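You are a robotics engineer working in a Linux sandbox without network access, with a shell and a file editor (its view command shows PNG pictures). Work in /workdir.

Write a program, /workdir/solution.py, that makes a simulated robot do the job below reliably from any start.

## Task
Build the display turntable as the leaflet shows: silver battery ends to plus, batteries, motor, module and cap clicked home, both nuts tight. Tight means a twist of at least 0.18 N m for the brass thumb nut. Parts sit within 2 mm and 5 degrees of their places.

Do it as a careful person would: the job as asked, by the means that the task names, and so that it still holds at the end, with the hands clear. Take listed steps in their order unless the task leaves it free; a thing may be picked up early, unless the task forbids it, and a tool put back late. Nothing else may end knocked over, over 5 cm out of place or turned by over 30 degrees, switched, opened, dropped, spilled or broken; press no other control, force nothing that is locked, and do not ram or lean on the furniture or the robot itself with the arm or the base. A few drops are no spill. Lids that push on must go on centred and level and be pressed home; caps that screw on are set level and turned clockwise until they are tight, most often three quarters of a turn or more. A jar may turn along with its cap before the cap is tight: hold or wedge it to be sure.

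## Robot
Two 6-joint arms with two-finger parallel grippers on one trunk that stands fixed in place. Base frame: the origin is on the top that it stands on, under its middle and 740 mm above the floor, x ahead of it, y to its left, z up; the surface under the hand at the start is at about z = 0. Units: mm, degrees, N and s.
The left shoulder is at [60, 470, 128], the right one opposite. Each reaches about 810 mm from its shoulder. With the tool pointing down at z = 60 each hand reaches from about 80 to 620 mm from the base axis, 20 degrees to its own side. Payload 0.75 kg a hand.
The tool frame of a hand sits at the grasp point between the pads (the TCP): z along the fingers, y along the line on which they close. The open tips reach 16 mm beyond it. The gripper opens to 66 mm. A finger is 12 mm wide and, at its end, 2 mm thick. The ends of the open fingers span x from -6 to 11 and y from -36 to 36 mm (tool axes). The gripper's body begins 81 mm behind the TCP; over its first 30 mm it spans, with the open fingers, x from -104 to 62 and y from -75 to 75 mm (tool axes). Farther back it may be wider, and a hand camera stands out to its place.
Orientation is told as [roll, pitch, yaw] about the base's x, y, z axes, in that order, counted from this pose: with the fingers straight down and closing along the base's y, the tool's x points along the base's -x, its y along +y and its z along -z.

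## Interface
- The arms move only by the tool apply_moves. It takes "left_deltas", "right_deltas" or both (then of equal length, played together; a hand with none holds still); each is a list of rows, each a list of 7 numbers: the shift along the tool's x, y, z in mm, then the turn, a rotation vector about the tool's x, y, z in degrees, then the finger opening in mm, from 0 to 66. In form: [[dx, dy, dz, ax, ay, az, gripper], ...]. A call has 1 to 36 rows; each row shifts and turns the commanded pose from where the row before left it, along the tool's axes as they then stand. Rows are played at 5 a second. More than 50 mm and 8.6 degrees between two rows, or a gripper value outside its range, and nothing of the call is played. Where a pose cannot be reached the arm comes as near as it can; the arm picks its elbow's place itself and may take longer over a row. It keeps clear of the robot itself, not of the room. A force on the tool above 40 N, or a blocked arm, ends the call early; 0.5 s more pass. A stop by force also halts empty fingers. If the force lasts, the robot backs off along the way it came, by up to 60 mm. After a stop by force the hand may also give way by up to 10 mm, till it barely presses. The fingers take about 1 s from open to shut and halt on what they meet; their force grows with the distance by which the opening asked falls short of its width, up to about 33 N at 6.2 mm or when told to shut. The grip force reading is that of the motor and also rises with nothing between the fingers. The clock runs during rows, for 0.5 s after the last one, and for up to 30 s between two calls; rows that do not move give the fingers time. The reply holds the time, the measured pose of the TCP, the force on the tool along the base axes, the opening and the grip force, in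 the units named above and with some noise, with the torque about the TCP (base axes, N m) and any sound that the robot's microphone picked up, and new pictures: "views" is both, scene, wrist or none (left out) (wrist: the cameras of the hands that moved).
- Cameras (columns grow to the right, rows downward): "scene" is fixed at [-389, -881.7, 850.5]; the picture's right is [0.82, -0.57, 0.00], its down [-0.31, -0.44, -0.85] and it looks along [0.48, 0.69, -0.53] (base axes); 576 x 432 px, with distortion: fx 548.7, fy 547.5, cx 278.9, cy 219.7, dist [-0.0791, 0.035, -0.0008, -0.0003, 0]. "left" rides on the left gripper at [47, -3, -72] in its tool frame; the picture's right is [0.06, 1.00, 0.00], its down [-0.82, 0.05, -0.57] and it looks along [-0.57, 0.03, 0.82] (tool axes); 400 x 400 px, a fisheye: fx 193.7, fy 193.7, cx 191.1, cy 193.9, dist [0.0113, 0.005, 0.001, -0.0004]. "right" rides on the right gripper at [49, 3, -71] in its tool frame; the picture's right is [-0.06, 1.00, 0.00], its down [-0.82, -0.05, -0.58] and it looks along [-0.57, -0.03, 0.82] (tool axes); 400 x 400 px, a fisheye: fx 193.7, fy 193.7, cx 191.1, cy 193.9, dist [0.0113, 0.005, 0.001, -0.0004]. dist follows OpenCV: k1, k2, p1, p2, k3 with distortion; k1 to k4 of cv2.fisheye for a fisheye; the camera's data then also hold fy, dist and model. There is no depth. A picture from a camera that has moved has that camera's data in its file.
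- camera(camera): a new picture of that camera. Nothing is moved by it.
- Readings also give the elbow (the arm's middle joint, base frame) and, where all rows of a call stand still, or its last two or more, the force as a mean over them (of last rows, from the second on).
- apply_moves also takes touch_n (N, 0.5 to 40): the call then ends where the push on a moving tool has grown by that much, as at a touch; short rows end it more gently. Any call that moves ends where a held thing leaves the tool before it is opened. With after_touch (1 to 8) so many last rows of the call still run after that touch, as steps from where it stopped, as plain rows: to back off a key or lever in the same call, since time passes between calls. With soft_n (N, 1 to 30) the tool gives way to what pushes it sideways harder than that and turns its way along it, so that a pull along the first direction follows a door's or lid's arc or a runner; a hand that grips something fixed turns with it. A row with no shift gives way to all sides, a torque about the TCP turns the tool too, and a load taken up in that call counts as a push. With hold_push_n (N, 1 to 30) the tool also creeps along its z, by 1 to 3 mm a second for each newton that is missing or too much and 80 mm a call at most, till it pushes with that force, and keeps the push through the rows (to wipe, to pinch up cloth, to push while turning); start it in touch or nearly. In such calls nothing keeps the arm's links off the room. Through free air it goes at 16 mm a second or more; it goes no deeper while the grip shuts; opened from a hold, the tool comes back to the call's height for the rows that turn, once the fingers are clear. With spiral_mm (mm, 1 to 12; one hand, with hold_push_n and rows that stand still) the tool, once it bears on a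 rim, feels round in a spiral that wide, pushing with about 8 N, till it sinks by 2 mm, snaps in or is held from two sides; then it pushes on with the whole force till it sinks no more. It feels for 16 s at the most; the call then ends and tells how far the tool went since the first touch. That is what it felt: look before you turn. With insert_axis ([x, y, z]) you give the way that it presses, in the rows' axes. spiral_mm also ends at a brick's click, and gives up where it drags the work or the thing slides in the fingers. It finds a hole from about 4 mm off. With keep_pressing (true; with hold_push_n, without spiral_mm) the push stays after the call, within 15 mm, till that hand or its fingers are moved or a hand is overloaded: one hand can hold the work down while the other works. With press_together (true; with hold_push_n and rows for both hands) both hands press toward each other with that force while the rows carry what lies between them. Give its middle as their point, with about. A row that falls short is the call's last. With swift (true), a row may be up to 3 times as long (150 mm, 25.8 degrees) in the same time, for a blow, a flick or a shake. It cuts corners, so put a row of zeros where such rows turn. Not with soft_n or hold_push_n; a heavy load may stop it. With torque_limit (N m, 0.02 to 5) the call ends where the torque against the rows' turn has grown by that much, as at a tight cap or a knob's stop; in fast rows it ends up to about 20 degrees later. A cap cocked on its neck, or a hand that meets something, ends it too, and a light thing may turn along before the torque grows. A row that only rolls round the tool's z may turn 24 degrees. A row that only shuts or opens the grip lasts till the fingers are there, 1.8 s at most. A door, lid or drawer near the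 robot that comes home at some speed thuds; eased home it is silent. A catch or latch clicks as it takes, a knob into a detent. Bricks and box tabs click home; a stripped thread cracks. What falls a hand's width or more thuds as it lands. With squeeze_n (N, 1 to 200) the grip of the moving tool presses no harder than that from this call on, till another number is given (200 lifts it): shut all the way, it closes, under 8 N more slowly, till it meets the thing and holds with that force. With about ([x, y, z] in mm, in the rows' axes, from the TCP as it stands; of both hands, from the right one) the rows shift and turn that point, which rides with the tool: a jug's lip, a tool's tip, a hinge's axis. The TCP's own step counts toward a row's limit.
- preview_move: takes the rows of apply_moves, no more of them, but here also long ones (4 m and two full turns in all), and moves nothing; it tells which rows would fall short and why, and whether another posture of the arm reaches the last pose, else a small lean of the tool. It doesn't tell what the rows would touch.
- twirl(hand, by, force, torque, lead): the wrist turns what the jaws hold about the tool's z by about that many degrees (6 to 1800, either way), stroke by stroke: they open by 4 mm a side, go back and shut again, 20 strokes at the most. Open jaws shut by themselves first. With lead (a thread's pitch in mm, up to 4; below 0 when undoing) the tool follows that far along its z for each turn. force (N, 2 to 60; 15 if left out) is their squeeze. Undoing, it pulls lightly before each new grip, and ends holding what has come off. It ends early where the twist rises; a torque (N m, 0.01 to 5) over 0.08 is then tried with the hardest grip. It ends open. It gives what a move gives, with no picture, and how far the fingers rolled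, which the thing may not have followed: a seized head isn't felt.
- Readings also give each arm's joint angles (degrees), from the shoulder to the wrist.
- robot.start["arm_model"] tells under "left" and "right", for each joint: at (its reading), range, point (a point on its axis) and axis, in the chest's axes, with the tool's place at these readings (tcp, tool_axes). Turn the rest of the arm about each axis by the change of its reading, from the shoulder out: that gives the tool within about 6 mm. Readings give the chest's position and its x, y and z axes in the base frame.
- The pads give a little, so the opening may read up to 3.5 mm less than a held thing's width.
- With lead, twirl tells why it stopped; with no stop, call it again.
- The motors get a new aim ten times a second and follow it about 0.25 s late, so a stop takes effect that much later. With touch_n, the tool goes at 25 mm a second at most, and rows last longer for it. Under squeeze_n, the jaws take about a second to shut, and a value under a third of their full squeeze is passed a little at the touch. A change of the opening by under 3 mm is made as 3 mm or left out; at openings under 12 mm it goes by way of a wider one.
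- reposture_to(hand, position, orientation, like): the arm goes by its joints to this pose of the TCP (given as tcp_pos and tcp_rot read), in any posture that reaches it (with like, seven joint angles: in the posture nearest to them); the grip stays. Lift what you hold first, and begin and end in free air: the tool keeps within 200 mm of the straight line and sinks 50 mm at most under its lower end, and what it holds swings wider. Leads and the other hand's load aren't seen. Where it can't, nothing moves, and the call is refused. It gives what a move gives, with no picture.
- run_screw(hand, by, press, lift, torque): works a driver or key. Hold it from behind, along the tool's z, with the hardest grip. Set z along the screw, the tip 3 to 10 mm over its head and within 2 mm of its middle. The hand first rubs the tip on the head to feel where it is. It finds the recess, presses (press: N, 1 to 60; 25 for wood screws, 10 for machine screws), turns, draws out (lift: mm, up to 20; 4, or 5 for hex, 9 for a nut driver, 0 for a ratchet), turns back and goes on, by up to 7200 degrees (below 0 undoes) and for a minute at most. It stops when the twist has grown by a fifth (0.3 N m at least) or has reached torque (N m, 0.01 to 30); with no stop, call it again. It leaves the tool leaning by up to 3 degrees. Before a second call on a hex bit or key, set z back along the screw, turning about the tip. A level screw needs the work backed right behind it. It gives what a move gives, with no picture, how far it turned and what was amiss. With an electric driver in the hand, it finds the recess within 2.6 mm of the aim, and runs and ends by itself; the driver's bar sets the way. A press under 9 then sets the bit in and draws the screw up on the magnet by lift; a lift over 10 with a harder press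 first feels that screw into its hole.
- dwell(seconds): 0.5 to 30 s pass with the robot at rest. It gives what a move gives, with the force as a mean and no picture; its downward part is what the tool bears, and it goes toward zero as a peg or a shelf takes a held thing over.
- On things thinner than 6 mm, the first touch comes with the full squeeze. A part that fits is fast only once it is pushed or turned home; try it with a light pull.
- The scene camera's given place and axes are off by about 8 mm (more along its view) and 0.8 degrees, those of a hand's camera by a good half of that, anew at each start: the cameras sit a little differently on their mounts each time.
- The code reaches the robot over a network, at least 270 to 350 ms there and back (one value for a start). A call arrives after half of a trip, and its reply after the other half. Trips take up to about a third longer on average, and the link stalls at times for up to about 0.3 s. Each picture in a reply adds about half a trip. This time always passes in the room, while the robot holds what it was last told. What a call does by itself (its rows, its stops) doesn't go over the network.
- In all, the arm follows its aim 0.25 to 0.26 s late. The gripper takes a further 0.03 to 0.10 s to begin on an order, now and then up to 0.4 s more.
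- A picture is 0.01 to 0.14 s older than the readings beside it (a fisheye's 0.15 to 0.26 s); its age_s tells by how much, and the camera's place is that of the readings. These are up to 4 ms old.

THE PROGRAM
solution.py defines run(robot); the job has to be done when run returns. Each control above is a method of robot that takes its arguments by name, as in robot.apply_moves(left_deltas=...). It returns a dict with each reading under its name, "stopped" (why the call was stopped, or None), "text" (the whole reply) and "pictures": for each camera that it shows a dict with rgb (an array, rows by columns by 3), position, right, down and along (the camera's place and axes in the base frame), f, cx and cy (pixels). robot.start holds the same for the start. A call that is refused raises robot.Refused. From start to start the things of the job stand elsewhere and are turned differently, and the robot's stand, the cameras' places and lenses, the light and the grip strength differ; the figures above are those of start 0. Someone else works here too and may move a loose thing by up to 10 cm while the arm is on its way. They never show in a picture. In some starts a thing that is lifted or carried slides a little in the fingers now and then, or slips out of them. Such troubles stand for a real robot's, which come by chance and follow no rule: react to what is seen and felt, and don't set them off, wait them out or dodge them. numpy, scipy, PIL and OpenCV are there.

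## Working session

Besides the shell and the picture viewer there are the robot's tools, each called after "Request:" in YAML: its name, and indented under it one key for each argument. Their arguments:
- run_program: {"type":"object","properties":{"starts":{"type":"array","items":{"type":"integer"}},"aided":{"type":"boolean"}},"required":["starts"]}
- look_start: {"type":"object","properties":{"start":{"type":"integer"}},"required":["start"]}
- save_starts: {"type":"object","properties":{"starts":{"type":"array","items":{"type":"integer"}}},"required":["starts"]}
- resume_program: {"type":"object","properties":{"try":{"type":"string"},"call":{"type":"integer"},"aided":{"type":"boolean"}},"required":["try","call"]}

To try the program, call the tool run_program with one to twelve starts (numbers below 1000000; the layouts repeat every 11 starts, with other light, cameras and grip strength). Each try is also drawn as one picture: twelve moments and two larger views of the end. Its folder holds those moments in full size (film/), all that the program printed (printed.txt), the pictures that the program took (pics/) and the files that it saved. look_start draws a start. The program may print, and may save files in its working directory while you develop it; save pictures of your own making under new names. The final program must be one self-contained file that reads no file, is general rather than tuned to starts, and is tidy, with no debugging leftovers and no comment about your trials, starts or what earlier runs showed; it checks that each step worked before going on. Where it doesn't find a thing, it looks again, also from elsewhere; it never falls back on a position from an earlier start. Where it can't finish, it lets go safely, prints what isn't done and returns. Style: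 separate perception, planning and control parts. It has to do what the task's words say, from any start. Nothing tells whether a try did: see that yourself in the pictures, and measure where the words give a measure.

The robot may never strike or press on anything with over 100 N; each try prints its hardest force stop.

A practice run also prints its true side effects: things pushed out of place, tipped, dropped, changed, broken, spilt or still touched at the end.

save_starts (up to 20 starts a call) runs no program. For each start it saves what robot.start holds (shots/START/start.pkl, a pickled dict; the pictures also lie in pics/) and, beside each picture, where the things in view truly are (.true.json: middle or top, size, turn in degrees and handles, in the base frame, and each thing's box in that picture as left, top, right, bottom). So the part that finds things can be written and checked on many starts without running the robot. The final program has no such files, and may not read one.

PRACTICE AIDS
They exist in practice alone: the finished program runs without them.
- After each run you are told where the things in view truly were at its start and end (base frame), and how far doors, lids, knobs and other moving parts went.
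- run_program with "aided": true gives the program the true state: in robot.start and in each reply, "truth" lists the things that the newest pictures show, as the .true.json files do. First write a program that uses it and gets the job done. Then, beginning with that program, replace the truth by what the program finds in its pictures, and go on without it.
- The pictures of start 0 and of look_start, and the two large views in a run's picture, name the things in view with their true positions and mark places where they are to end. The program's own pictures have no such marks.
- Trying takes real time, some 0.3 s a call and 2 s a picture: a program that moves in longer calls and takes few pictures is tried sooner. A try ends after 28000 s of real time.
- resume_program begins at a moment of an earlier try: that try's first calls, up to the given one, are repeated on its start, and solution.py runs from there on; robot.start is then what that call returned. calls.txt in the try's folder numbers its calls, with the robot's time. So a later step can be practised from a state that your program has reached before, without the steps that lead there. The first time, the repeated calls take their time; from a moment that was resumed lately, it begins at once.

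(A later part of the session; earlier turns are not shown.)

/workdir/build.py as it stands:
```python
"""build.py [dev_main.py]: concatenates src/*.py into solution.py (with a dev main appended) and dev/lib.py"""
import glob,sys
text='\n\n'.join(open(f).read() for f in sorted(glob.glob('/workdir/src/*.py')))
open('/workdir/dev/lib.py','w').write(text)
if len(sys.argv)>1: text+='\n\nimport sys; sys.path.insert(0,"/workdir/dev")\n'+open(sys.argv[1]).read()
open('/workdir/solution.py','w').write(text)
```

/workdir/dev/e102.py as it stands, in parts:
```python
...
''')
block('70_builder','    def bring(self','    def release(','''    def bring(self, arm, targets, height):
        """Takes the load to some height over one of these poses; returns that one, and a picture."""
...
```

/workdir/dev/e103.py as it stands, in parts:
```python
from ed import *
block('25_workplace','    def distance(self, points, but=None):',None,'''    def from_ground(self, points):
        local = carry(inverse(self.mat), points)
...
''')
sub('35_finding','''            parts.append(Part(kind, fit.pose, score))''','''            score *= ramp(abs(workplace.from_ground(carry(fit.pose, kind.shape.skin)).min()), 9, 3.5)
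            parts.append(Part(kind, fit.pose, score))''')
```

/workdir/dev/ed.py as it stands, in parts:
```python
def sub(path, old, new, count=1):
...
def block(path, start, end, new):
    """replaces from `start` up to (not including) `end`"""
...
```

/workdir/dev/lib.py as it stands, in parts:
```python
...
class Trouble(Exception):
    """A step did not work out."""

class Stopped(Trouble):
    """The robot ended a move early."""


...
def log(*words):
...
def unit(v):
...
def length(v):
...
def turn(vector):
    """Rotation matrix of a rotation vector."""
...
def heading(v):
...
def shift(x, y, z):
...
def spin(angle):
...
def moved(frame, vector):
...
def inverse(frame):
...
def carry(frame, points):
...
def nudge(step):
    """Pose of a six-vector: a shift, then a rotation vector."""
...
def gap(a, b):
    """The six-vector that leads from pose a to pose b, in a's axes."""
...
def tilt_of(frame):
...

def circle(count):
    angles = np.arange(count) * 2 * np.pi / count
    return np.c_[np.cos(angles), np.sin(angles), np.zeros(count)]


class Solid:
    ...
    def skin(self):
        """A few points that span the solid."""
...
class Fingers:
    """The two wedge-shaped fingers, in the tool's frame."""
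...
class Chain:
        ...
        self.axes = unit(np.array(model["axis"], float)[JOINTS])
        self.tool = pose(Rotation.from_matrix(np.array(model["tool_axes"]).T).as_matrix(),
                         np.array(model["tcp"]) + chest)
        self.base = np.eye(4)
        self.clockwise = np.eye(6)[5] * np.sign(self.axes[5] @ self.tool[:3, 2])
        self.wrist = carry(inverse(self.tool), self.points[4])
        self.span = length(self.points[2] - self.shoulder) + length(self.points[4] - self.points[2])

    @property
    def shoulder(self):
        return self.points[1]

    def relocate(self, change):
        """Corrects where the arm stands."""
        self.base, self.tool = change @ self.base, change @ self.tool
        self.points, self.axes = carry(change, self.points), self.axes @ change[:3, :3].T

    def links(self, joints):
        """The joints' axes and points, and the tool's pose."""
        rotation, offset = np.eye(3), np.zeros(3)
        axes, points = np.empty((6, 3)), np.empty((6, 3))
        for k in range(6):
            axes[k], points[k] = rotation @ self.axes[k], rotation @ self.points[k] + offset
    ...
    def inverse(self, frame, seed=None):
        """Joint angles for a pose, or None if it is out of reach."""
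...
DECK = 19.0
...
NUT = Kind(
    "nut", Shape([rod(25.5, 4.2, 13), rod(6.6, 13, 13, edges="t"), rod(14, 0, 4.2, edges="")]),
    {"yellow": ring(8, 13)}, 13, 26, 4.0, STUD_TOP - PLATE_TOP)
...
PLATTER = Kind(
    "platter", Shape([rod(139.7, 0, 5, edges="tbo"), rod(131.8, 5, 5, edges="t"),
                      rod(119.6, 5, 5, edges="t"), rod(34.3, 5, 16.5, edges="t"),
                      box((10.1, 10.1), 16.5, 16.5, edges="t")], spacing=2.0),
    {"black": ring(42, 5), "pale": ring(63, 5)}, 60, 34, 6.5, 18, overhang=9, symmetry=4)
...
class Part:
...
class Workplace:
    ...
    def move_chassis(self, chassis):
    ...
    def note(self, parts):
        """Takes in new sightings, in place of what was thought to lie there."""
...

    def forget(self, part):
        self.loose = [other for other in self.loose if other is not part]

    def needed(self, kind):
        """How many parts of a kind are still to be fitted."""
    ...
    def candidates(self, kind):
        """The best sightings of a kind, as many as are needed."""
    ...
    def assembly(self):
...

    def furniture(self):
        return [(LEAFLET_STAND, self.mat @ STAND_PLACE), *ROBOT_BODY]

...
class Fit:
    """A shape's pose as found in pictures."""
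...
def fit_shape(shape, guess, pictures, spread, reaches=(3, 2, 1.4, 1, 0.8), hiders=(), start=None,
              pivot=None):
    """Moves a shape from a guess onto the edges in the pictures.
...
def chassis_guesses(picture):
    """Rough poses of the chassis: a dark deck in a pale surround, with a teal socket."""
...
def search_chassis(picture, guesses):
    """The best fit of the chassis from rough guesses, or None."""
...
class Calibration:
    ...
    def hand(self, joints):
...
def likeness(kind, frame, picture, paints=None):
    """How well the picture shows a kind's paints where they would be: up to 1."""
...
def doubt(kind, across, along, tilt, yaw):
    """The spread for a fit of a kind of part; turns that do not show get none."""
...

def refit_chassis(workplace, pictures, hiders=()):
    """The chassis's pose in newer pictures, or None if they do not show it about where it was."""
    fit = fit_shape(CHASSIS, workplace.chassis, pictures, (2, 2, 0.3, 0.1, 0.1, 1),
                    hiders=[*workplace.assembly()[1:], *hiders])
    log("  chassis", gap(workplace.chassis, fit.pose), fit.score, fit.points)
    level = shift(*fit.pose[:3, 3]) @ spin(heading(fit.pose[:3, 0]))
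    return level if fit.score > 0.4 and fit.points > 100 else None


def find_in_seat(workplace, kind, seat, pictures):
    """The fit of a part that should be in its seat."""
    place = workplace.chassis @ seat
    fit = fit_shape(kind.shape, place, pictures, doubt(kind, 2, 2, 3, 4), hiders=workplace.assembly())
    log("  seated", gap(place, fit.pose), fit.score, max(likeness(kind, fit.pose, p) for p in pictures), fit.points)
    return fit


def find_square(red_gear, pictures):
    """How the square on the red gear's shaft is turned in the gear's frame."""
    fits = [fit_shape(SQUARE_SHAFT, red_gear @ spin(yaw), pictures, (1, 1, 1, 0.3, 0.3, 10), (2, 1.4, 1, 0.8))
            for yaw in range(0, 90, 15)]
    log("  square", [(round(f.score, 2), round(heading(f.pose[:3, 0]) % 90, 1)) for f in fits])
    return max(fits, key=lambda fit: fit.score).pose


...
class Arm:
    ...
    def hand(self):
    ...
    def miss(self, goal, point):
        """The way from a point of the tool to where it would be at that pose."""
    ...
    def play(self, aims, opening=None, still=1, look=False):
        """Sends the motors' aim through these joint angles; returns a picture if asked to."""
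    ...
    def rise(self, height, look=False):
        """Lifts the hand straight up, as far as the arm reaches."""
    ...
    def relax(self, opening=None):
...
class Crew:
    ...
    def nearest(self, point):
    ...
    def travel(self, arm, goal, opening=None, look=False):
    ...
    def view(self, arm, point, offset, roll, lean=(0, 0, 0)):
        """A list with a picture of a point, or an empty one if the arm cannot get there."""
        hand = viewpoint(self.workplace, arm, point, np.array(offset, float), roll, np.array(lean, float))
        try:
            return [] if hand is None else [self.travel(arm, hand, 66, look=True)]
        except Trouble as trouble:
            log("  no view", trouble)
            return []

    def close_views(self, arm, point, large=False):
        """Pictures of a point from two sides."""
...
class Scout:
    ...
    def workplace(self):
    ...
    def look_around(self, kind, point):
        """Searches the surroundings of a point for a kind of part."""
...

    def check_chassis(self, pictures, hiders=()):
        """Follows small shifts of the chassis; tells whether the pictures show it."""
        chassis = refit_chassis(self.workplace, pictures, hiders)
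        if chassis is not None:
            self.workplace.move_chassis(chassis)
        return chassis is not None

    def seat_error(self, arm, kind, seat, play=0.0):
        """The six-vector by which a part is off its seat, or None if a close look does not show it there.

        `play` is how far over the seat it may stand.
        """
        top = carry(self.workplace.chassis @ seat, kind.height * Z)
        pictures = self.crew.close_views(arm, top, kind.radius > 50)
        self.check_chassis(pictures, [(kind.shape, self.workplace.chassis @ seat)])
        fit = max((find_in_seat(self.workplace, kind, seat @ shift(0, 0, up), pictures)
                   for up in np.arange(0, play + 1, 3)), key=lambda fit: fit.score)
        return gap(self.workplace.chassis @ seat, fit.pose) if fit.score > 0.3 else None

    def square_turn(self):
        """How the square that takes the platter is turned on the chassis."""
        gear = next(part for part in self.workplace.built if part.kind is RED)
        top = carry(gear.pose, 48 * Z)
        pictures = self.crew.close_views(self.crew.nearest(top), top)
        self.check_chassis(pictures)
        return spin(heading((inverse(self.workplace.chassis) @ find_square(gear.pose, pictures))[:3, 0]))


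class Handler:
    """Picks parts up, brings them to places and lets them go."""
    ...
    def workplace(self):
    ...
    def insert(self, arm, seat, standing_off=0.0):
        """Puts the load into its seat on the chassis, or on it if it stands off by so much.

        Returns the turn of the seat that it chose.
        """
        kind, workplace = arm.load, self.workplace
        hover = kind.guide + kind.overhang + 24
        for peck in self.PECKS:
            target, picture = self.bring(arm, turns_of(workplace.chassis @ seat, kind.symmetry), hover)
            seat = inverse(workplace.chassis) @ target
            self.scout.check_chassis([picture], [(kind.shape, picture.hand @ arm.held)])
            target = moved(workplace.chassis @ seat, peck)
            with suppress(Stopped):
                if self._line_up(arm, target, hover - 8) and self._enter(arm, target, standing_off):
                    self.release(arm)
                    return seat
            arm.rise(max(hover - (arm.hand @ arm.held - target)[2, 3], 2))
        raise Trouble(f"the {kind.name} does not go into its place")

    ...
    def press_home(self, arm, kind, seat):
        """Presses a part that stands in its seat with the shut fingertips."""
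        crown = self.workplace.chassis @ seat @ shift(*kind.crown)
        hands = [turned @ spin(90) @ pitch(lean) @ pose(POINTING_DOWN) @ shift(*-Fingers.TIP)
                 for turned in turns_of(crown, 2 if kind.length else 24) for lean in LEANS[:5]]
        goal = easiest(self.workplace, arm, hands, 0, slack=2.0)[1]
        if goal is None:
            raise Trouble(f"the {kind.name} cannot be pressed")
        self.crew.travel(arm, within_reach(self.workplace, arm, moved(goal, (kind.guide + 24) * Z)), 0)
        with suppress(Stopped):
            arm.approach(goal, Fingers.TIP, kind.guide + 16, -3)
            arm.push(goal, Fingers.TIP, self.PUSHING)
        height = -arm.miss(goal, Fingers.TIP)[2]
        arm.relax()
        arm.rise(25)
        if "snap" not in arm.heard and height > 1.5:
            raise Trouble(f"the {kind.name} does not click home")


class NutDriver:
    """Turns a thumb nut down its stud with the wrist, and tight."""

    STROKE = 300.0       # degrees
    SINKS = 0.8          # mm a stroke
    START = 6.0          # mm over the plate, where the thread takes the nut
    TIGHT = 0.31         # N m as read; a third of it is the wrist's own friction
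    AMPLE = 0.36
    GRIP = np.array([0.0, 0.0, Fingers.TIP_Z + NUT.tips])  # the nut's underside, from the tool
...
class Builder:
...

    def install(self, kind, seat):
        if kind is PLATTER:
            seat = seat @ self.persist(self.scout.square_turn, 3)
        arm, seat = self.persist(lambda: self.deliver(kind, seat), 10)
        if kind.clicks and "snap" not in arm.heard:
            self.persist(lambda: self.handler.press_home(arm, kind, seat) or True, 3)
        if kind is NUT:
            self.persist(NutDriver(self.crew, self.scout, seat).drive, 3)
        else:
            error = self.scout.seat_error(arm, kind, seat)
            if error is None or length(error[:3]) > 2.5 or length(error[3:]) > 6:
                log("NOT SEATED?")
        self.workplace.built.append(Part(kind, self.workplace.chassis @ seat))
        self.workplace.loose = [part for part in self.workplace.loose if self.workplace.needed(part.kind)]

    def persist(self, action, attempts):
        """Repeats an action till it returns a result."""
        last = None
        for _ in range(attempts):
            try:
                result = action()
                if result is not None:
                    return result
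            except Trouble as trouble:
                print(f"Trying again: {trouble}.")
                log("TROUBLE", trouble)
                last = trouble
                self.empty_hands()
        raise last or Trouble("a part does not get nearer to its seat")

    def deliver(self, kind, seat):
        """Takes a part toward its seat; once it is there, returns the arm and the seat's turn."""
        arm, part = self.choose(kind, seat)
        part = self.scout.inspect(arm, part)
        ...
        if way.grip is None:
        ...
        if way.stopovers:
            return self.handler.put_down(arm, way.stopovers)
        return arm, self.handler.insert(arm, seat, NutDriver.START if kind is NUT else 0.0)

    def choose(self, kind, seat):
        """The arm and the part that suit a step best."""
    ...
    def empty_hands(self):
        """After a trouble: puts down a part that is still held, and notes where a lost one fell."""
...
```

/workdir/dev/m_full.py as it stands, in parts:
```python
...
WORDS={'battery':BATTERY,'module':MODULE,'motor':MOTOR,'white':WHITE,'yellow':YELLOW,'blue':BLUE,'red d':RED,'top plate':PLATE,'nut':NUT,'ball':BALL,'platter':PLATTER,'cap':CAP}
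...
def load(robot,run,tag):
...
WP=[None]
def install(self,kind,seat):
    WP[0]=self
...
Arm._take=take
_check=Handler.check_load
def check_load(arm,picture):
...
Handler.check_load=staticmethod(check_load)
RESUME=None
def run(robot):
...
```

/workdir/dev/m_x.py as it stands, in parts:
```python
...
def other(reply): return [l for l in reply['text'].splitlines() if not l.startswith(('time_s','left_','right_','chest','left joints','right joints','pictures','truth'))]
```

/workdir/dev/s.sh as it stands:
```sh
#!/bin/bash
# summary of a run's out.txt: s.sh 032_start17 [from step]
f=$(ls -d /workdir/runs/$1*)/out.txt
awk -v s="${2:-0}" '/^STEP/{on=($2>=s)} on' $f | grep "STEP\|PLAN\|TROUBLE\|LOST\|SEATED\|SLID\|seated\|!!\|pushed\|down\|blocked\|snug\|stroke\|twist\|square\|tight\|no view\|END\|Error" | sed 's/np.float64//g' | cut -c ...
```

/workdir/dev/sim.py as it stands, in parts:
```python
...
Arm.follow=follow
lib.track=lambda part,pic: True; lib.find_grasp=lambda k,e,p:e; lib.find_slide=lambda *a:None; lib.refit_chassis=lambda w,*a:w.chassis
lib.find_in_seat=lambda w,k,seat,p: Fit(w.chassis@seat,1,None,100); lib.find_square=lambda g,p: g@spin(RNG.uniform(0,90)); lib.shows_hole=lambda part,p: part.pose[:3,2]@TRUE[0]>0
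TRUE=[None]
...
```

```bash
cd /workdir/runs && for d in 035_* 034_*; do [ -f $d/out.txt ] && awk '/^STEP/{k=$3} /^  chassis/{print k,$(NF-1),$NF}' $d/out.txt; done | awk '{n[$1]++; if(!($1 in s)||$2<s[$1])s[$1]=$2; if(!($1 in p)||$3<p[$1])p[$1]=$3; m[$1]+=$2} END{for(k in n)print k,n[k],"min score",s[k],"mean",m[k]/n[k],"min pts",p[k]}'; grep -h "TROUBLE\|LOST" 035_*/out.txt | sort | uniq -c | sort -rn | cut -c1-120 | head -20
```

```text
battery 25 min score 0.55 mean 0.63 min pts 297
platter 4 min score 0.33 mean 0.4025 min pts 29
cap 2 min score 0.36 mean 0.385 min pts 126
ball 71 min score 0.21 mean 0.331549 min pts 74
nut 22 min score 0.30 mean 0.386364 min pts 113
red 7 min score 0.55 mean 0.607143 min pts 357
yellow 9 min score 0.58 mean 0.623333 min pts 309
white 19 min score 0.60 mean 0.653158 min pts 340
motor 6 min score 0.60 mean 0.628333 min pts 412
module 12 min score 0.63 mean 0.663333 min pts 324
top 6 min score 0.27 mean 0.336667 min pts 297
blue 7 min score 0.60 mean 0.64 min pts 323
     10 TROUBLE no way to grip the module is free
      9 TROUBLE the platter is not where it was seen
      6 TROUBLE the module does not click home
      6 TROUBLE the ball is not where it was seen
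      5 TROUBLE the ball does not go into its place
      2 TROUBLE the ball cannot be put there as it is held
      1 TROUBLE the left arm finds no clear way to [108. 143.  66.]
      1 TROUBLE the left arm finds no clear way to [106. 143.  67.]
      1 TROUBLE the left arm finds no clear way to [105. 144.  64.]
```

```bash
cd /workdir/runs && ls | tr '\n' ' '; ls 035_start18*; cat ../dev/slides.py | head -30; grep -B3 -A3 "not where" 035_start18*/out.txt | grep -v "glide\|chassis" | cut -c1-220 | head -40
```

```text
002_start1 003_start0 004_start0 005_start0 006_start3 007_start0 008_start3 009_start0 010_start12 010_start13 010_start14 010_start15 010_start16 010_start17 010_start18 010_start19 010_start20 010_start21 011_start15 012_start15 013_start15 014_start15 015_start15 016_start17 017_start17 018_start17 019_start17 020_start17 021_start12 021_start15 022_start12 022_start15 023_start12 023_start15 024_start17 025_start17 026_start17 027_start17 028_start17 029_start14 029_start17 030_start11 030_start12 030_start13 030_start17 031_start11 032_start11 032_start12 032_start13 032_start14 032_start15 032_start17 033_start14 033_start17 034_start17 035_start13 035_start16 035_start18 035_start19 035_start20 035_start21 calls.txt
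film
film.png
log.pkl
out.txt
pics
printed.txt
solution.py
state_0.pkl
state_1.pkl
state_10.pkl
state_11.pkl
state_12.pkl
state_13.pkl
state_14.pkl
state_2.pkl
state_3.pkl
state_4.pkl
state_5.pkl
state_6.pkl
state_7.pkl
state_8.pkl
state_9.pkl
"""truth of the held part in the hand, call by call: prints carries where it changes"""
import sys
from dbg import *
WORDS={'battery':BATTERY,'module':MODULE,'motor':MOTOR,'white':WHITE,'yellow':YELLOW,'blue':BLUE,'red d':RED,'top plate':PLATE,'nut':NUT,'ball':BALL,'platter':PLATTER,'cap':CAP}
CENTRES={0:(313,110),1:(363,110),7:(363,110),8:(363,110),9:(363,110),2:(363,10),5:(363,10),3:(313,-40),6:(313,-40),10:(313,-40),4:(313,60)}
for run in sys.argv[1:]:
  for path in sorted(glob.glob(f'/workdir/runs/{run}*')):
    run=path.split('/')[-1]
    try: R=Run(run)
    except Exception as e: print(run,e); continue
    toW=R.b.crew.workplace.chassis@inverse(shift(*CENTRES[int(run.split('start')[1])%11],0)); cur={}; N=0
    for n,e in R.log.items():
        k=e['args']; r=e['reply']
        if e['name']!='apply_moves': continue
        side='left' if 'left_deltas' in k else 'right'; g=k[side+'_deltas'][-1][6]
        if g==0 and r[side+'_gripper_width']>5:
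            H=R.hand(n,side); T=[(carry(inverse(H)@toW,t['centre']),t) for t in r.get('truth') or [] if any(w in t['name'] for w in WORDS)]
            T=[x for x in T if length(x[0]-(2,0,12))<24]
            if T:
                c,t=min(T,key=lambda x:length(x[0]-(2,0,12))); cur.setdefault(side,[]).append((n,t['name'],c,H[2,3],r[side+'_force'][2],t['tilt'],angle_between(H[:3,2],-Z)))
        elif cur.get(side):
            L=cur.pop(side); L=[x for x in L if x[1]==L[0][1]]; free=[x for x in L if x[4]<6 and x[3]>L[0][3]+10]
            if len(free)>0:
                N+=1; z=np.array([x[2][2] for x in [L[0]]+free])
                if np.ptp(z)>3.2: print(run,L[0][1],' '.join(f"{x[0]}:{x[2][0]:.0f},{x[2][2]:.0f},h{x[3]:.0f},t{x[5]}/{x[6]:.0f}" for x in L[:12]))
    print(run,'carries',N,flush=True); del R
  no view the right arm finds no clear way to [116. -84. 128.]
  tight travel -50.10
  no view the right arm finds no clear way to [131. -71. 130.]
TROUBLE the platter is not where it was seen
  tight travel -36.38
  no view the left arm finds no clear way to [157. -55. 113.]
  inspect left []
--
  no view the right arm finds no clear way to [117. -84. 129.]
  tight travel -50.36
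  no view the right arm finds no clear way to [132. -70. 132.]
TROUBLE the platter is not where it was seen
  tight travel -36.04
  no view the left arm finds no clear way to [157. -55. 113.]
  inspect left []
--
  no view the right arm finds no clear way to [117. -84. 129.]
  tight travel -49.78
  no view the right arm finds no clear way to [131. -71. 132.]
TROUBLE the platter is not where it was seen
  tight travel -37.01
  no view the left arm finds no clear way to [157. -55. 114.]
  inspect left []
--
  no view the right arm finds no clear way to [117. -84. 130.]
  tight travel -50.07
  no view the right arm finds no clear way to [131. -70. 132.]
TROUBLE the platter is not where it was seen
  tight travel -36.64
  no view the left arm finds no clear way to [157. -55. 113.]
  inspect left []
--
  no view the right arm finds no clear way to [117. -84. 129.]
  tight travel -49.80
  no view the right arm finds no clear way to [132. -71. 132.]
TROUBLE the platter is not where it was seen
  tight travel -36.71
  no view the left arm finds no clear way to [157. -55. 113.]
  inspect left []
--
```

```bash
cd /workdir/dev && cat > jumps.py <<'EOF'
"""things that turn up at new places although no hand was near them: jumps.py RUNPREFIX..."""
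import sys,glob,pickle,numpy as np
for run in sys.argv[1:]:
  for path in sorted(glob.glob(f'/workdir/runs/{run}*')):
    seen={}; out=[]; held=[]; N=0
    try: f=open(path+'/log.pkl','rb')
    except OSError: continue
    while True:
        try: e=pickle.load(f)
        except Exception: break
        r=e['reply']
        if not r or 'left_tcp_pos' not in r: continue
        N=e['n']; H=[np.array(r[s+'_tcp_pos']) for s in('left','right')]
        for t in r.get('truth') or []:
            c=np.array(t['centre']); L=seen.setdefault(t['name'],[]); many=3 if 'ball' in t['name'] else 2 if('battery' in t['name'] or 'nut' in t['name']) else 1
            if any(np.linalg.norm(c-x)<8 for x in L): continue
            d=min(np.linalg.norm(h-c) for h in H)
            if len(L)>=many and d>60 and c[1]>-560 and not any(w in t['name'] for w in('washer','screw','ring','spring','clip','bottle','pen')): out.append(f"{e['n']}:{t['name']}{c.astype(int).tolist()}<-{min(L,key=lambda x:np.linalg.norm(c-x)).astype(int).tolist()} d{d:.0f}")
            L.append(c)
    print(path.split('/')[-1],N,' | '.join(out)[:500],flush=True)
EOF
python3 jumps.py 010 016 017 018 029 030 031 032 033 034 035 | cut -c1-330
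```

```text
010_start12 201 
010_start13 185 
010_start14 188 
010_start15 176 
010_start16 200 
010_start17 194 
010_start18 193 
010_start19 196 
010_start20 205 
010_start21 193 
017_start17 179 
018_start17 327 89:speed module[233, 111, 19]<-[179, 174, 19] d109 | 90:speed module[240, 104, 19]<-[233, 111, 19] d100
029_start14 808 84:brass thumb nut[399, 117, 17]<-[308, 148, 17] d287 | 381:green battery[295, 6, 31]<-[294, 21, 38] d84 | 381:green battery[333, 8, 31]<-[331, 21, 36] d95 | 381:speed module[371, -31, 29]<-[367, -20, 31] d93 | 382:green battery[296, -5, 31]<-[295, 6, 31] d155 | 382:green battery[333, 0, 31]<-[333, 8, 31] d122
029_start17 2813 297:yellow gear[228, -240, 17]<-[234, -191, 17] d82 | 628:white gear[281, -76, 47]<-[285, -80, 53] d136 | 791:yellow gear[308, -90, 52]<-[312, -94, 58] d147 | 1477:round motor[273, -44, 33]<-[276, -50, 38] d113 | 1649:red drive gear[310, -35, 84]<-[312, -39, 91] d94 | 2615:green battery[293, 28, 32]<-[293, 21, 3
030_start11 101 
030_start12 278 83:green battery[124, 195, 7]<-[203, 197, 7] d99
030_start13 251 
030_start17 694 
032_start11 147 
032_start12 102 
032_start13 1872 
032_start14 1708 
032_start15 1284 142:speed module[297, 514, 9]<-[212, 467, 16] d125 | 210:steel ball[79, 95, 7]<-[163, 95, 17] d295 | 211:steel ball[59, 95, 7]<-[79, 95, 7] d321
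032_start17 1621 
033_start14 166 
033_start17 166 
034_start17 168 
035_start13 317 
035_start16 310 
035_start18 1291 
035_start19 1512 1271:steel ball[461, 136, 17]<-[462, 136, 81] d74 | 1508:steel ball[451, 256, 17]<-[461, 136, 17] d211 | 1508:silver centre cap[523, 94, 16]<-[395, 122, 102] d198
035_start20 1313 1168:steel ball[495, 45, 17]<-[442, 80, 104] d124
035_start21 223 
```

```bash
cd /workdir/runs && awk '/^STEP 15/{on=1} on' 035_start19/out.txt | grep -v "glide" | cut -c1-200 | tail -32; awk '/^STEP 12/{on=1} on' 035_start20/out.txt | grep -v "glide\|chassis\|inhand" | cut -c1-170 | sed -n 1,30p
```

```text
  track [-0.39 -0.31  0.03  0.16  0.32 -0.  ] 0.66 0.66 79
  miss [-0.98 -0.5  -1.06] [ 0.12 -0.13  2.47]
  closed 20.60 [-0.35  0.08  4.25]
  inhand [-0.24  0.06 -0.12  0.14  0.14 -0.02] 0.71 [-0.2   0.04 -0.19  0.44  0.29 -0.09] 0.72 54
    pic 1461 held [ 0.34  0.04 18.82] tilt 0.97 w 20.60 [([182.0, 3.0, 7.0], 0)] 
  inhand [ 0.19  0.02 -0.12  0.09  0.81 -0.01] 0.76 [ 0.7  -0.04 -0.9   0.2   1.47 -0.01] 0.77 55
    pic 1462 held [ 0.63  0.05 18.72] tilt 1.80 w 20.60 [([181.0, 4.0, 35.0], 0)] 
  inhand [ 0.17  0.1  -0.11  0.    1.11 -0.02] 0.57 [ -3.96   0.17   2.34   0.04 -25.72   0.6 ] 0.73 58
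  SLID
    pic 1463 held [-6.46  0.19 19.99] tilt 26.28 w 20.60 [([360.0, 110.0, 141.0], 2)] 
  inhand [ 0.12 -0.04  0.31 -0.01  0.1   0.01] 0.52 [-2.34 -0.16  4.14 -0.06  0.63  0.73] 0.66 38
  SLID
    pic 1464 held [-8.71 -0.07 24.22] tilt 0.52 w 20.60 [([365.0, 113.0, 156.0], 24)] 
  inhand [ 0.17 -0.09  0.07 -0.01  0.07  0.07] 0.65 [ 0.07 -0.11  0.22  0.01 -0.02  0.56] 0.65 40
    pic 1465 held [-8.53 -0.17 24.3 ] tilt 0.47 w 20.60 [([365.0, 113.0, 156.0], 24)] 
  chassis [ 0.23 -0.22  0.05 -0.   -0.   -0.1 ] 0.41 126
  inhand [ 0.23 -0.04  0.06  0.   -0.13  0.03] 0.62 [ 0.49 -0.   -0.15  0.25 -1.35  1.1 ] 0.64 39
    pic 1470 held [-8.51 -0.11 24.25] tilt 0.16 w 20.60 [([364.0, 113.0, 138.0], 24)] 
  at [-0.48  0.94 12.03]
  down 2.76 
     push 6.00 [-0.74 -2.65  2.41] [ 4.8 -5.1 11.9] 
     push 11.00 [-2.25 -3.21  2.18] [ 5.1 -2.6 15.9] 
     push 16.00 [-3.81 -3.83 -1.9 ] [ 4.8 -1.6 18.1] 
     push 16.00 [-4.06 -4.46 -1.8 ] [ 5.5 -1.7 19.1] 
     push 21.00 [-4.36 -5.02 -1.68] [ 5.3 -2.7 23.8] 
     push 26.00 [-5.11 -5.7  -7.94] [ 4.5 -1.  19.1] 
     push 6.00 [-2.   -1.53 -3.68] [ 1.9 -3.   4.8] 
     push 6.00 [-4.28  0.23 -7.64] [-3.6  2.4  0.2] 
  chassis [-0.01 -0.02  0.03 -0.01 -0.    0.18] 0.36 339
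  seated [-0.44 -4.68 -4.16  0.4  -0.82 -0.  ] 0.22 0.7000686 109
NOT SEATED?
END 1512 1822.17 cpu 104.86 MB 234
STEP 12 ball call 1171 sim 2318.60 wall 1537.41 cpu 97.49
  inspect left [('ball', [220.1, 95.0, 2.0], 0, np.float64(0.56))]
PLAN ball left 1.98 7.00 False
  track [ 1.43 -0.56  0.    0.    0.    0.  ] 0.51 0.51 32
  track [-2.1   2.03 -0.05 -0.   -0.   -0.  ] 0.45 0.3365907 32
  miss [ 1.9   1.49 -0.09] [ 0.15 -1.05  2.83]
  track [-0.41 -0.52 -0.04  0.   -0.    0.  ] 0.42 0.34708858 32
  miss [ 0.26 -0.95  0.01] [ 0.25 -0.75  2.61]
  closed 12.10 [-0.43  0.83  2.75]
    pic 1197 held [ 0.58  0.   20.45] tilt 0.01 w 12.10 [([204.0, 90.0, 7.0], 25)] 
    pic 1198 held [ 0.3   0.05 20.32] tilt 0.14 w 12.10 [([205.0, 89.0, 38.0], 25)] 
    pic 1199 held [ 0.74 -0.09 20.49] tilt 0.29 w 12.10 [([333.0, 152.0, 111.0], 25)] ERR left ball| -1.25 1.61 -1.26 2.02 0.26
  SLID
    pic 1205 held [ 5.67  0.17 25.75] tilt 0.87 w 12.10 [([338.0, 153.0, 92.0], 24)] ERR left ball| -5.28 5.73 -5.82 7.78 0.31
  SLID
    pic 1207 held [11.22 -0.54 32.62] tilt 0.39 w 12.10 [([340.0, 151.0, 115.0], 25)] ERR left ball| -9.84 9.46 -12.14 13.64 -0.27
  SLID
    pic 1208 held [17.33 -1.48 37.46] tilt 1.34 w 12.10 [([345.0, 146.0, 122.0], 24)] ERR left ball| -13.93 14.03 -16.28 19.76 -0.51
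  SLID
    pic 1209 held [22.07 -2.49 39.44] tilt 2.69 w 12.10 [([349.0, 143.0, 125.0], 25)] ERR left ball| -16.98 17.04 -18.98 23.99 -1.78
  SLID
    pic 1215 held [29.72 -1.98 31.9 ] tilt 11.54 w 12.10 [([352.0, 137.0, 111.0], 25)] ERR left ball| -19.08 22.41 -12.26 29.39 -1.52
    pic 1217 held [30.57 -2.83 31.99] tilt 0.25 w 12.10 [([354.0, 132.0, 126.0], 29)] ERR left ball| -18.96 19.73 -18.03 27.21 -2.88
  SLID
    pic 1223 held [39.2  -3.56 26.82] tilt 9.90 w 12.10 [([356.0, 134.0, 109.0], 29)] ERR left ball| -23.71 27.04 -14.87 35.87 -2.62
    pic 1225 held [39.09 -3.58 26.86] tilt 0.40 w 12.10 [([358.0, 127.0, 130.0], 36)] ERR left ball| -20.85 25.53 -21.00 32.87 -2.46
  SLID
    pic 1230 held [46.4  -2.18 26.26] tilt 2.35 w 12.10 [([356.0, 129.0, 111.0], 35)] ERR left ball| -23.74 31.72 -22.41 39.60 -1.30
    pic 1232 held [47.2  -2.15 26.04] tilt 0.76 w 12.10 [([374.0, 141.0, 138.0], 38)] ERR left ball| -36.13 13.36 -24.82 38.50 -1.45
  SLID
```

```bash
cd /workdir/dev && cat > e107.py <<'EOF'
from ed import *
sub('25_workplace','''    def furniture(self):''','''    def landmark(self):
        """What shows best where the chassis stands: the uppermost large thing of the assembly."""
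        return [(shape, frame) for shape, frame in self.assembly() if shape.skin[:, 0].max() > 50][-1]

    def furniture(self):''')
sub('25_workplace','''    def forget(self, part):''','''    def add_built(self, part):
        self.built.append(part)
        self.loose = [other for other in self.loose if self.needed(other.kind)]

    def forget(self, part):''')
block('35_finding','def refit_chassis(','def find_square(','''def refit_chassis(workplace, pictures, hiders=()):
    """The fit of the chassis to newer pictures, from where it was."""
    shape, place = workplace.landmark()
    hiders = [*(thing for thing in workplace.assembly() if thing[0] is not shape), *hiders]
    fit = fit_shape(shape, place, pictures, (2, 2, 0.3, 0.1, 0.1, 1 if shape is not PLATTER.shape else 0.1),
                    hiders=hiders)
    log("  chassis", gap(place, fit.pose), fit.score, fit.points)
    fit.pose = levelled(fit.pose @ inverse(place) @ workplace.chassis)
    return fit


def find_in_seat(workplace, kind, seat, pictures, play):
    """The fit of a part that should be in its seat, or over it by up to some play."""
    place = workplace.chassis @ seat
    fit = max((fit_shape(kind.shape, moved(place, up * Z), pictures, doubt(kind, 2, 2, 3, 4),
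                         hiders=workplace.assembly()) for up in np.arange(0, play + 1, 3)),
              key=lambda fit: fit.score)
    log("  seated", gap(place, fit.pose), fit.score, max(likeness(kind, fit.pose, p) for p in pictures), fit.points)
    return fit


''')
sub('10_geometry','''def circle(count):''','''def levelled(frame):
    return shift(*frame[:3, 3]) @ spin(heading(frame[:3, 0]))


def circle(count):''')
block('60_crew','    def check_chassis(','    def square_turn(','''    def check_chassis(self, pictures, hiders=()):
        """Follows small shifts of the chassis; tells whether it may still be about where it was."""
        fit = refit_chassis(self.workplace, pictures, hiders)
        if fit.score > 0.42 and fit.points > 120:
            self.workplace.move_chassis(fit.pose)
        return fit.score > 0.22 or fit.points < 200

    def find_chassis_again(self):
        centre = carry(self.workplace.chassis, DECK * Z)
        for picture in self.crew.view(self.crew.nearest(centre), centre, (35, 0, 190), 0):
            fit = search_chassis(picture, [self.workplace.chassis, *chassis_guesses(picture)])
            if fit:
                self.workplace.move_chassis(levelled(fit.pose))

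    def seat_error(self, arm, kind, seat, play=0.0):
        """The six-vector by which a part is off its seat, or None if a close look does not show it there.

        `play` is how far over the seat it may stand.
        """
        top = carry(self.workplace.chassis @ seat, kind.height * Z)
        pictures = self.crew.close_views(arm, top, kind.radius > 50)
        if kind.radius < 50:
            self.check_chassis(pictures, [(kind.shape, self.workplace.chassis @ seat)])
        fit = find_in_seat(self.workplace, kind, seat, pictures, play)
        return gap(self.workplace.chassis @ seat, fit.pose) if fit.score > 0.3 else None

''')
sub('60_crew','return [] if hand is None else [self.travel(arm, hand, 66, look=True)]','return [] if hand is None else [self.travel(arm, hand, 66, look=True)]')
sub('70_builder','''            self.scout.check_chassis([picture], [(kind.shape, picture.hand @ arm.held)])
''','''            if not self.scout.check_chassis([picture], [(kind.shape, picture.hand @ arm.held)]):
                raise ChassisMoved("the chassis is not where it was")
''')
block('70_builder','''        height = -arm.miss(goal, Fingers.TIP)[2]
        arm.relax()''','class NutDriver','''        height = -arm.miss(goal, Fingers.TIP)[2]
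        arm.relax()
        arm.rise(25)
        return "snap" in arm.heard or height < 1.5


''')
sub('70_builder','''with the shut fingertips."""''','''with the shut fingertips; tells whether it is home."""''')
block('70_builder','    def install(self','    def persist(','''    def install(self, kind, seat):
        if kind is PLATTER:
            seat = seat @ self.persist(self.scout.square_turn, 3)
        seat = self.persist(lambda: self.deliver(kind, seat), 12)
        if kind is NUT:
            self.persist(NutDriver(self.crew, self.scout, seat).drive, 3)
        self.workplace.add_built(Part(kind, self.workplace.chassis @ seat))

''')
sub('70_builder','''once it is there, returns the arm and the seat's turn.''','''once it is there, returns the pose it has on the chassis.''')
block('70_builder','''        return arm, self.handler.insert(''','    def choose(','''        play = NutDriver.START if kind is NUT else 0.0
        return self.confirm(arm, kind, self.handler.insert(arm, seat, play), play)

    def confirm(self, arm, kind, seat, play):
        """Looks whether a part is in its seat, and presses it home if it has not clicked.

        Returns its pose on the chassis. One that was felt to go in, and is not found to have
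        strayed, is taken to be in.
        """
        is_home = not kind.clicks or "snap" in arm.heard
        for _ in range(3):
            with suppress(Trouble):
                error = self.scout.seat_error(arm, kind, seat, play)
                if error is not None and not is_home:
                    is_home = self.handler.press_home(arm, kind, seat)
                elif error is not None and (abs(error) < np.add(kind.tolerance, (0, 0, play, 0, 0, 0))).all():
                    return seat @ levelled(nudge(error)) if kind.radius > 50 else seat
        log("NOT SEATED?")
        self.scout.look_around(kind, carry(self.workplace.chassis, seat[:3, 3]))
        if sum(part.score > 0.45 for part in self.workplace.candidates(kind)) == self.workplace.needed(kind):
            raise Trouble(f"the {kind.name} has not stayed in its seat")
        print(f"The pictures do not confirm that the {kind.name} is in its seat.")
        return seat

''')
sub('20_kit','''    @property
    def radius(self):''','''    @property
    def tolerance(self):
        """How far off its seat it may seem to be in pictures, as a six-vector."""
        return (5, 5, 5, 180, 180, 180) if self.name == "ball" else (2.5, 2.5, 3, 5, 5, 5)

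    @property
    def radius(self):''')
sub('00_head','''class Stopped(Trouble):''','''class ChassisMoved(Trouble):
    """The chassis has to be searched for."""


class Stopped(Trouble):''')
sub('70_builder','''                self.empty_hands()
        raise last''','''                self.empty_hands()
                if isinstance(trouble, ChassisMoved):
                    self.scout.find_chassis_again()
        raise last''')
# dev wrapper
block('/workdir/dev/m_full.py','_check=Handler.check_load','RESUME=None','''def report(arm,tag):
    k=arm.load; arm.robot.note('inhand',kind=k.name,side=arm.side,grasp=arm.held,held=arm.held); TT=arm.reply.get('truth') or []
    T=[t for t in TT if any(w in t['name'] and v is k for w,v in WORDS.items()) and abs(t['centre'][2]-arm.hand[2,3])<28 and length(np.subtract(t['centre'],arm.hand[:3,3]))<50]
    C=[t for t in TT if 'chassis' in t['name']]; e=''
    if T and C:
        w=WP[0].workplace; est=carry(inverse(w.chassis)@arm.hand@arm.held,(0,0,k.height/2)); tr=turn(Z*(-90-C[0]['yaw']))@(np.array(T[0]['centre'])-(*C[0]['centre'][:2],0))
        xa=unit((inverse(w.chassis)@arm.hand)[:3,0]*(X+Y)); d=est-tr
        if length(tr[:2])<110: e=f'ERR {arm.side} {k.name}| {d[0]:.2f} {d[1]:.2f} {d[2]:.2f} {d@xa:.2f} {d@np.cross(xa,Z):.2f}'
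    log('    pic',arm.robot.n,'held',arm.held[:3,3],'tilt',tilt_of(arm.hand@arm.held),'w',arm.width,[(t['centre'],t['tilt']) for t in T],e)
_slid=Handler.has_slid
def has_slid(arm,picture):
    res=_slid(arm,picture); report(arm,'hover'); return res
Handler.has_slid=staticmethod(has_slid)
''')
sub('/workdir/dev/sim.py','lib.refit_chassis=lambda w,*a:w.chassis','lib.refit_chassis=lambda w,*a:Fit(w.chassis,1,None,300)')
sub('/workdir/dev/sim.py','lambda w,k,seat,p:','lambda w,k,seat,p,play:')
EOF
python3 e107.py && cd .. && python3 build.py dev/m_full.py && cd dev && python3 sim.py 2, && grep -n "glide" s.sh; grep -n "CAP_S" m_full.py | head -1
```

```text
2 0 19s rows 5549 nut:r7/21 nut:l11/36
27:CAP_S=3800; CAP_T=9; TR=[0]; _eh=Builder.empty_hands
```

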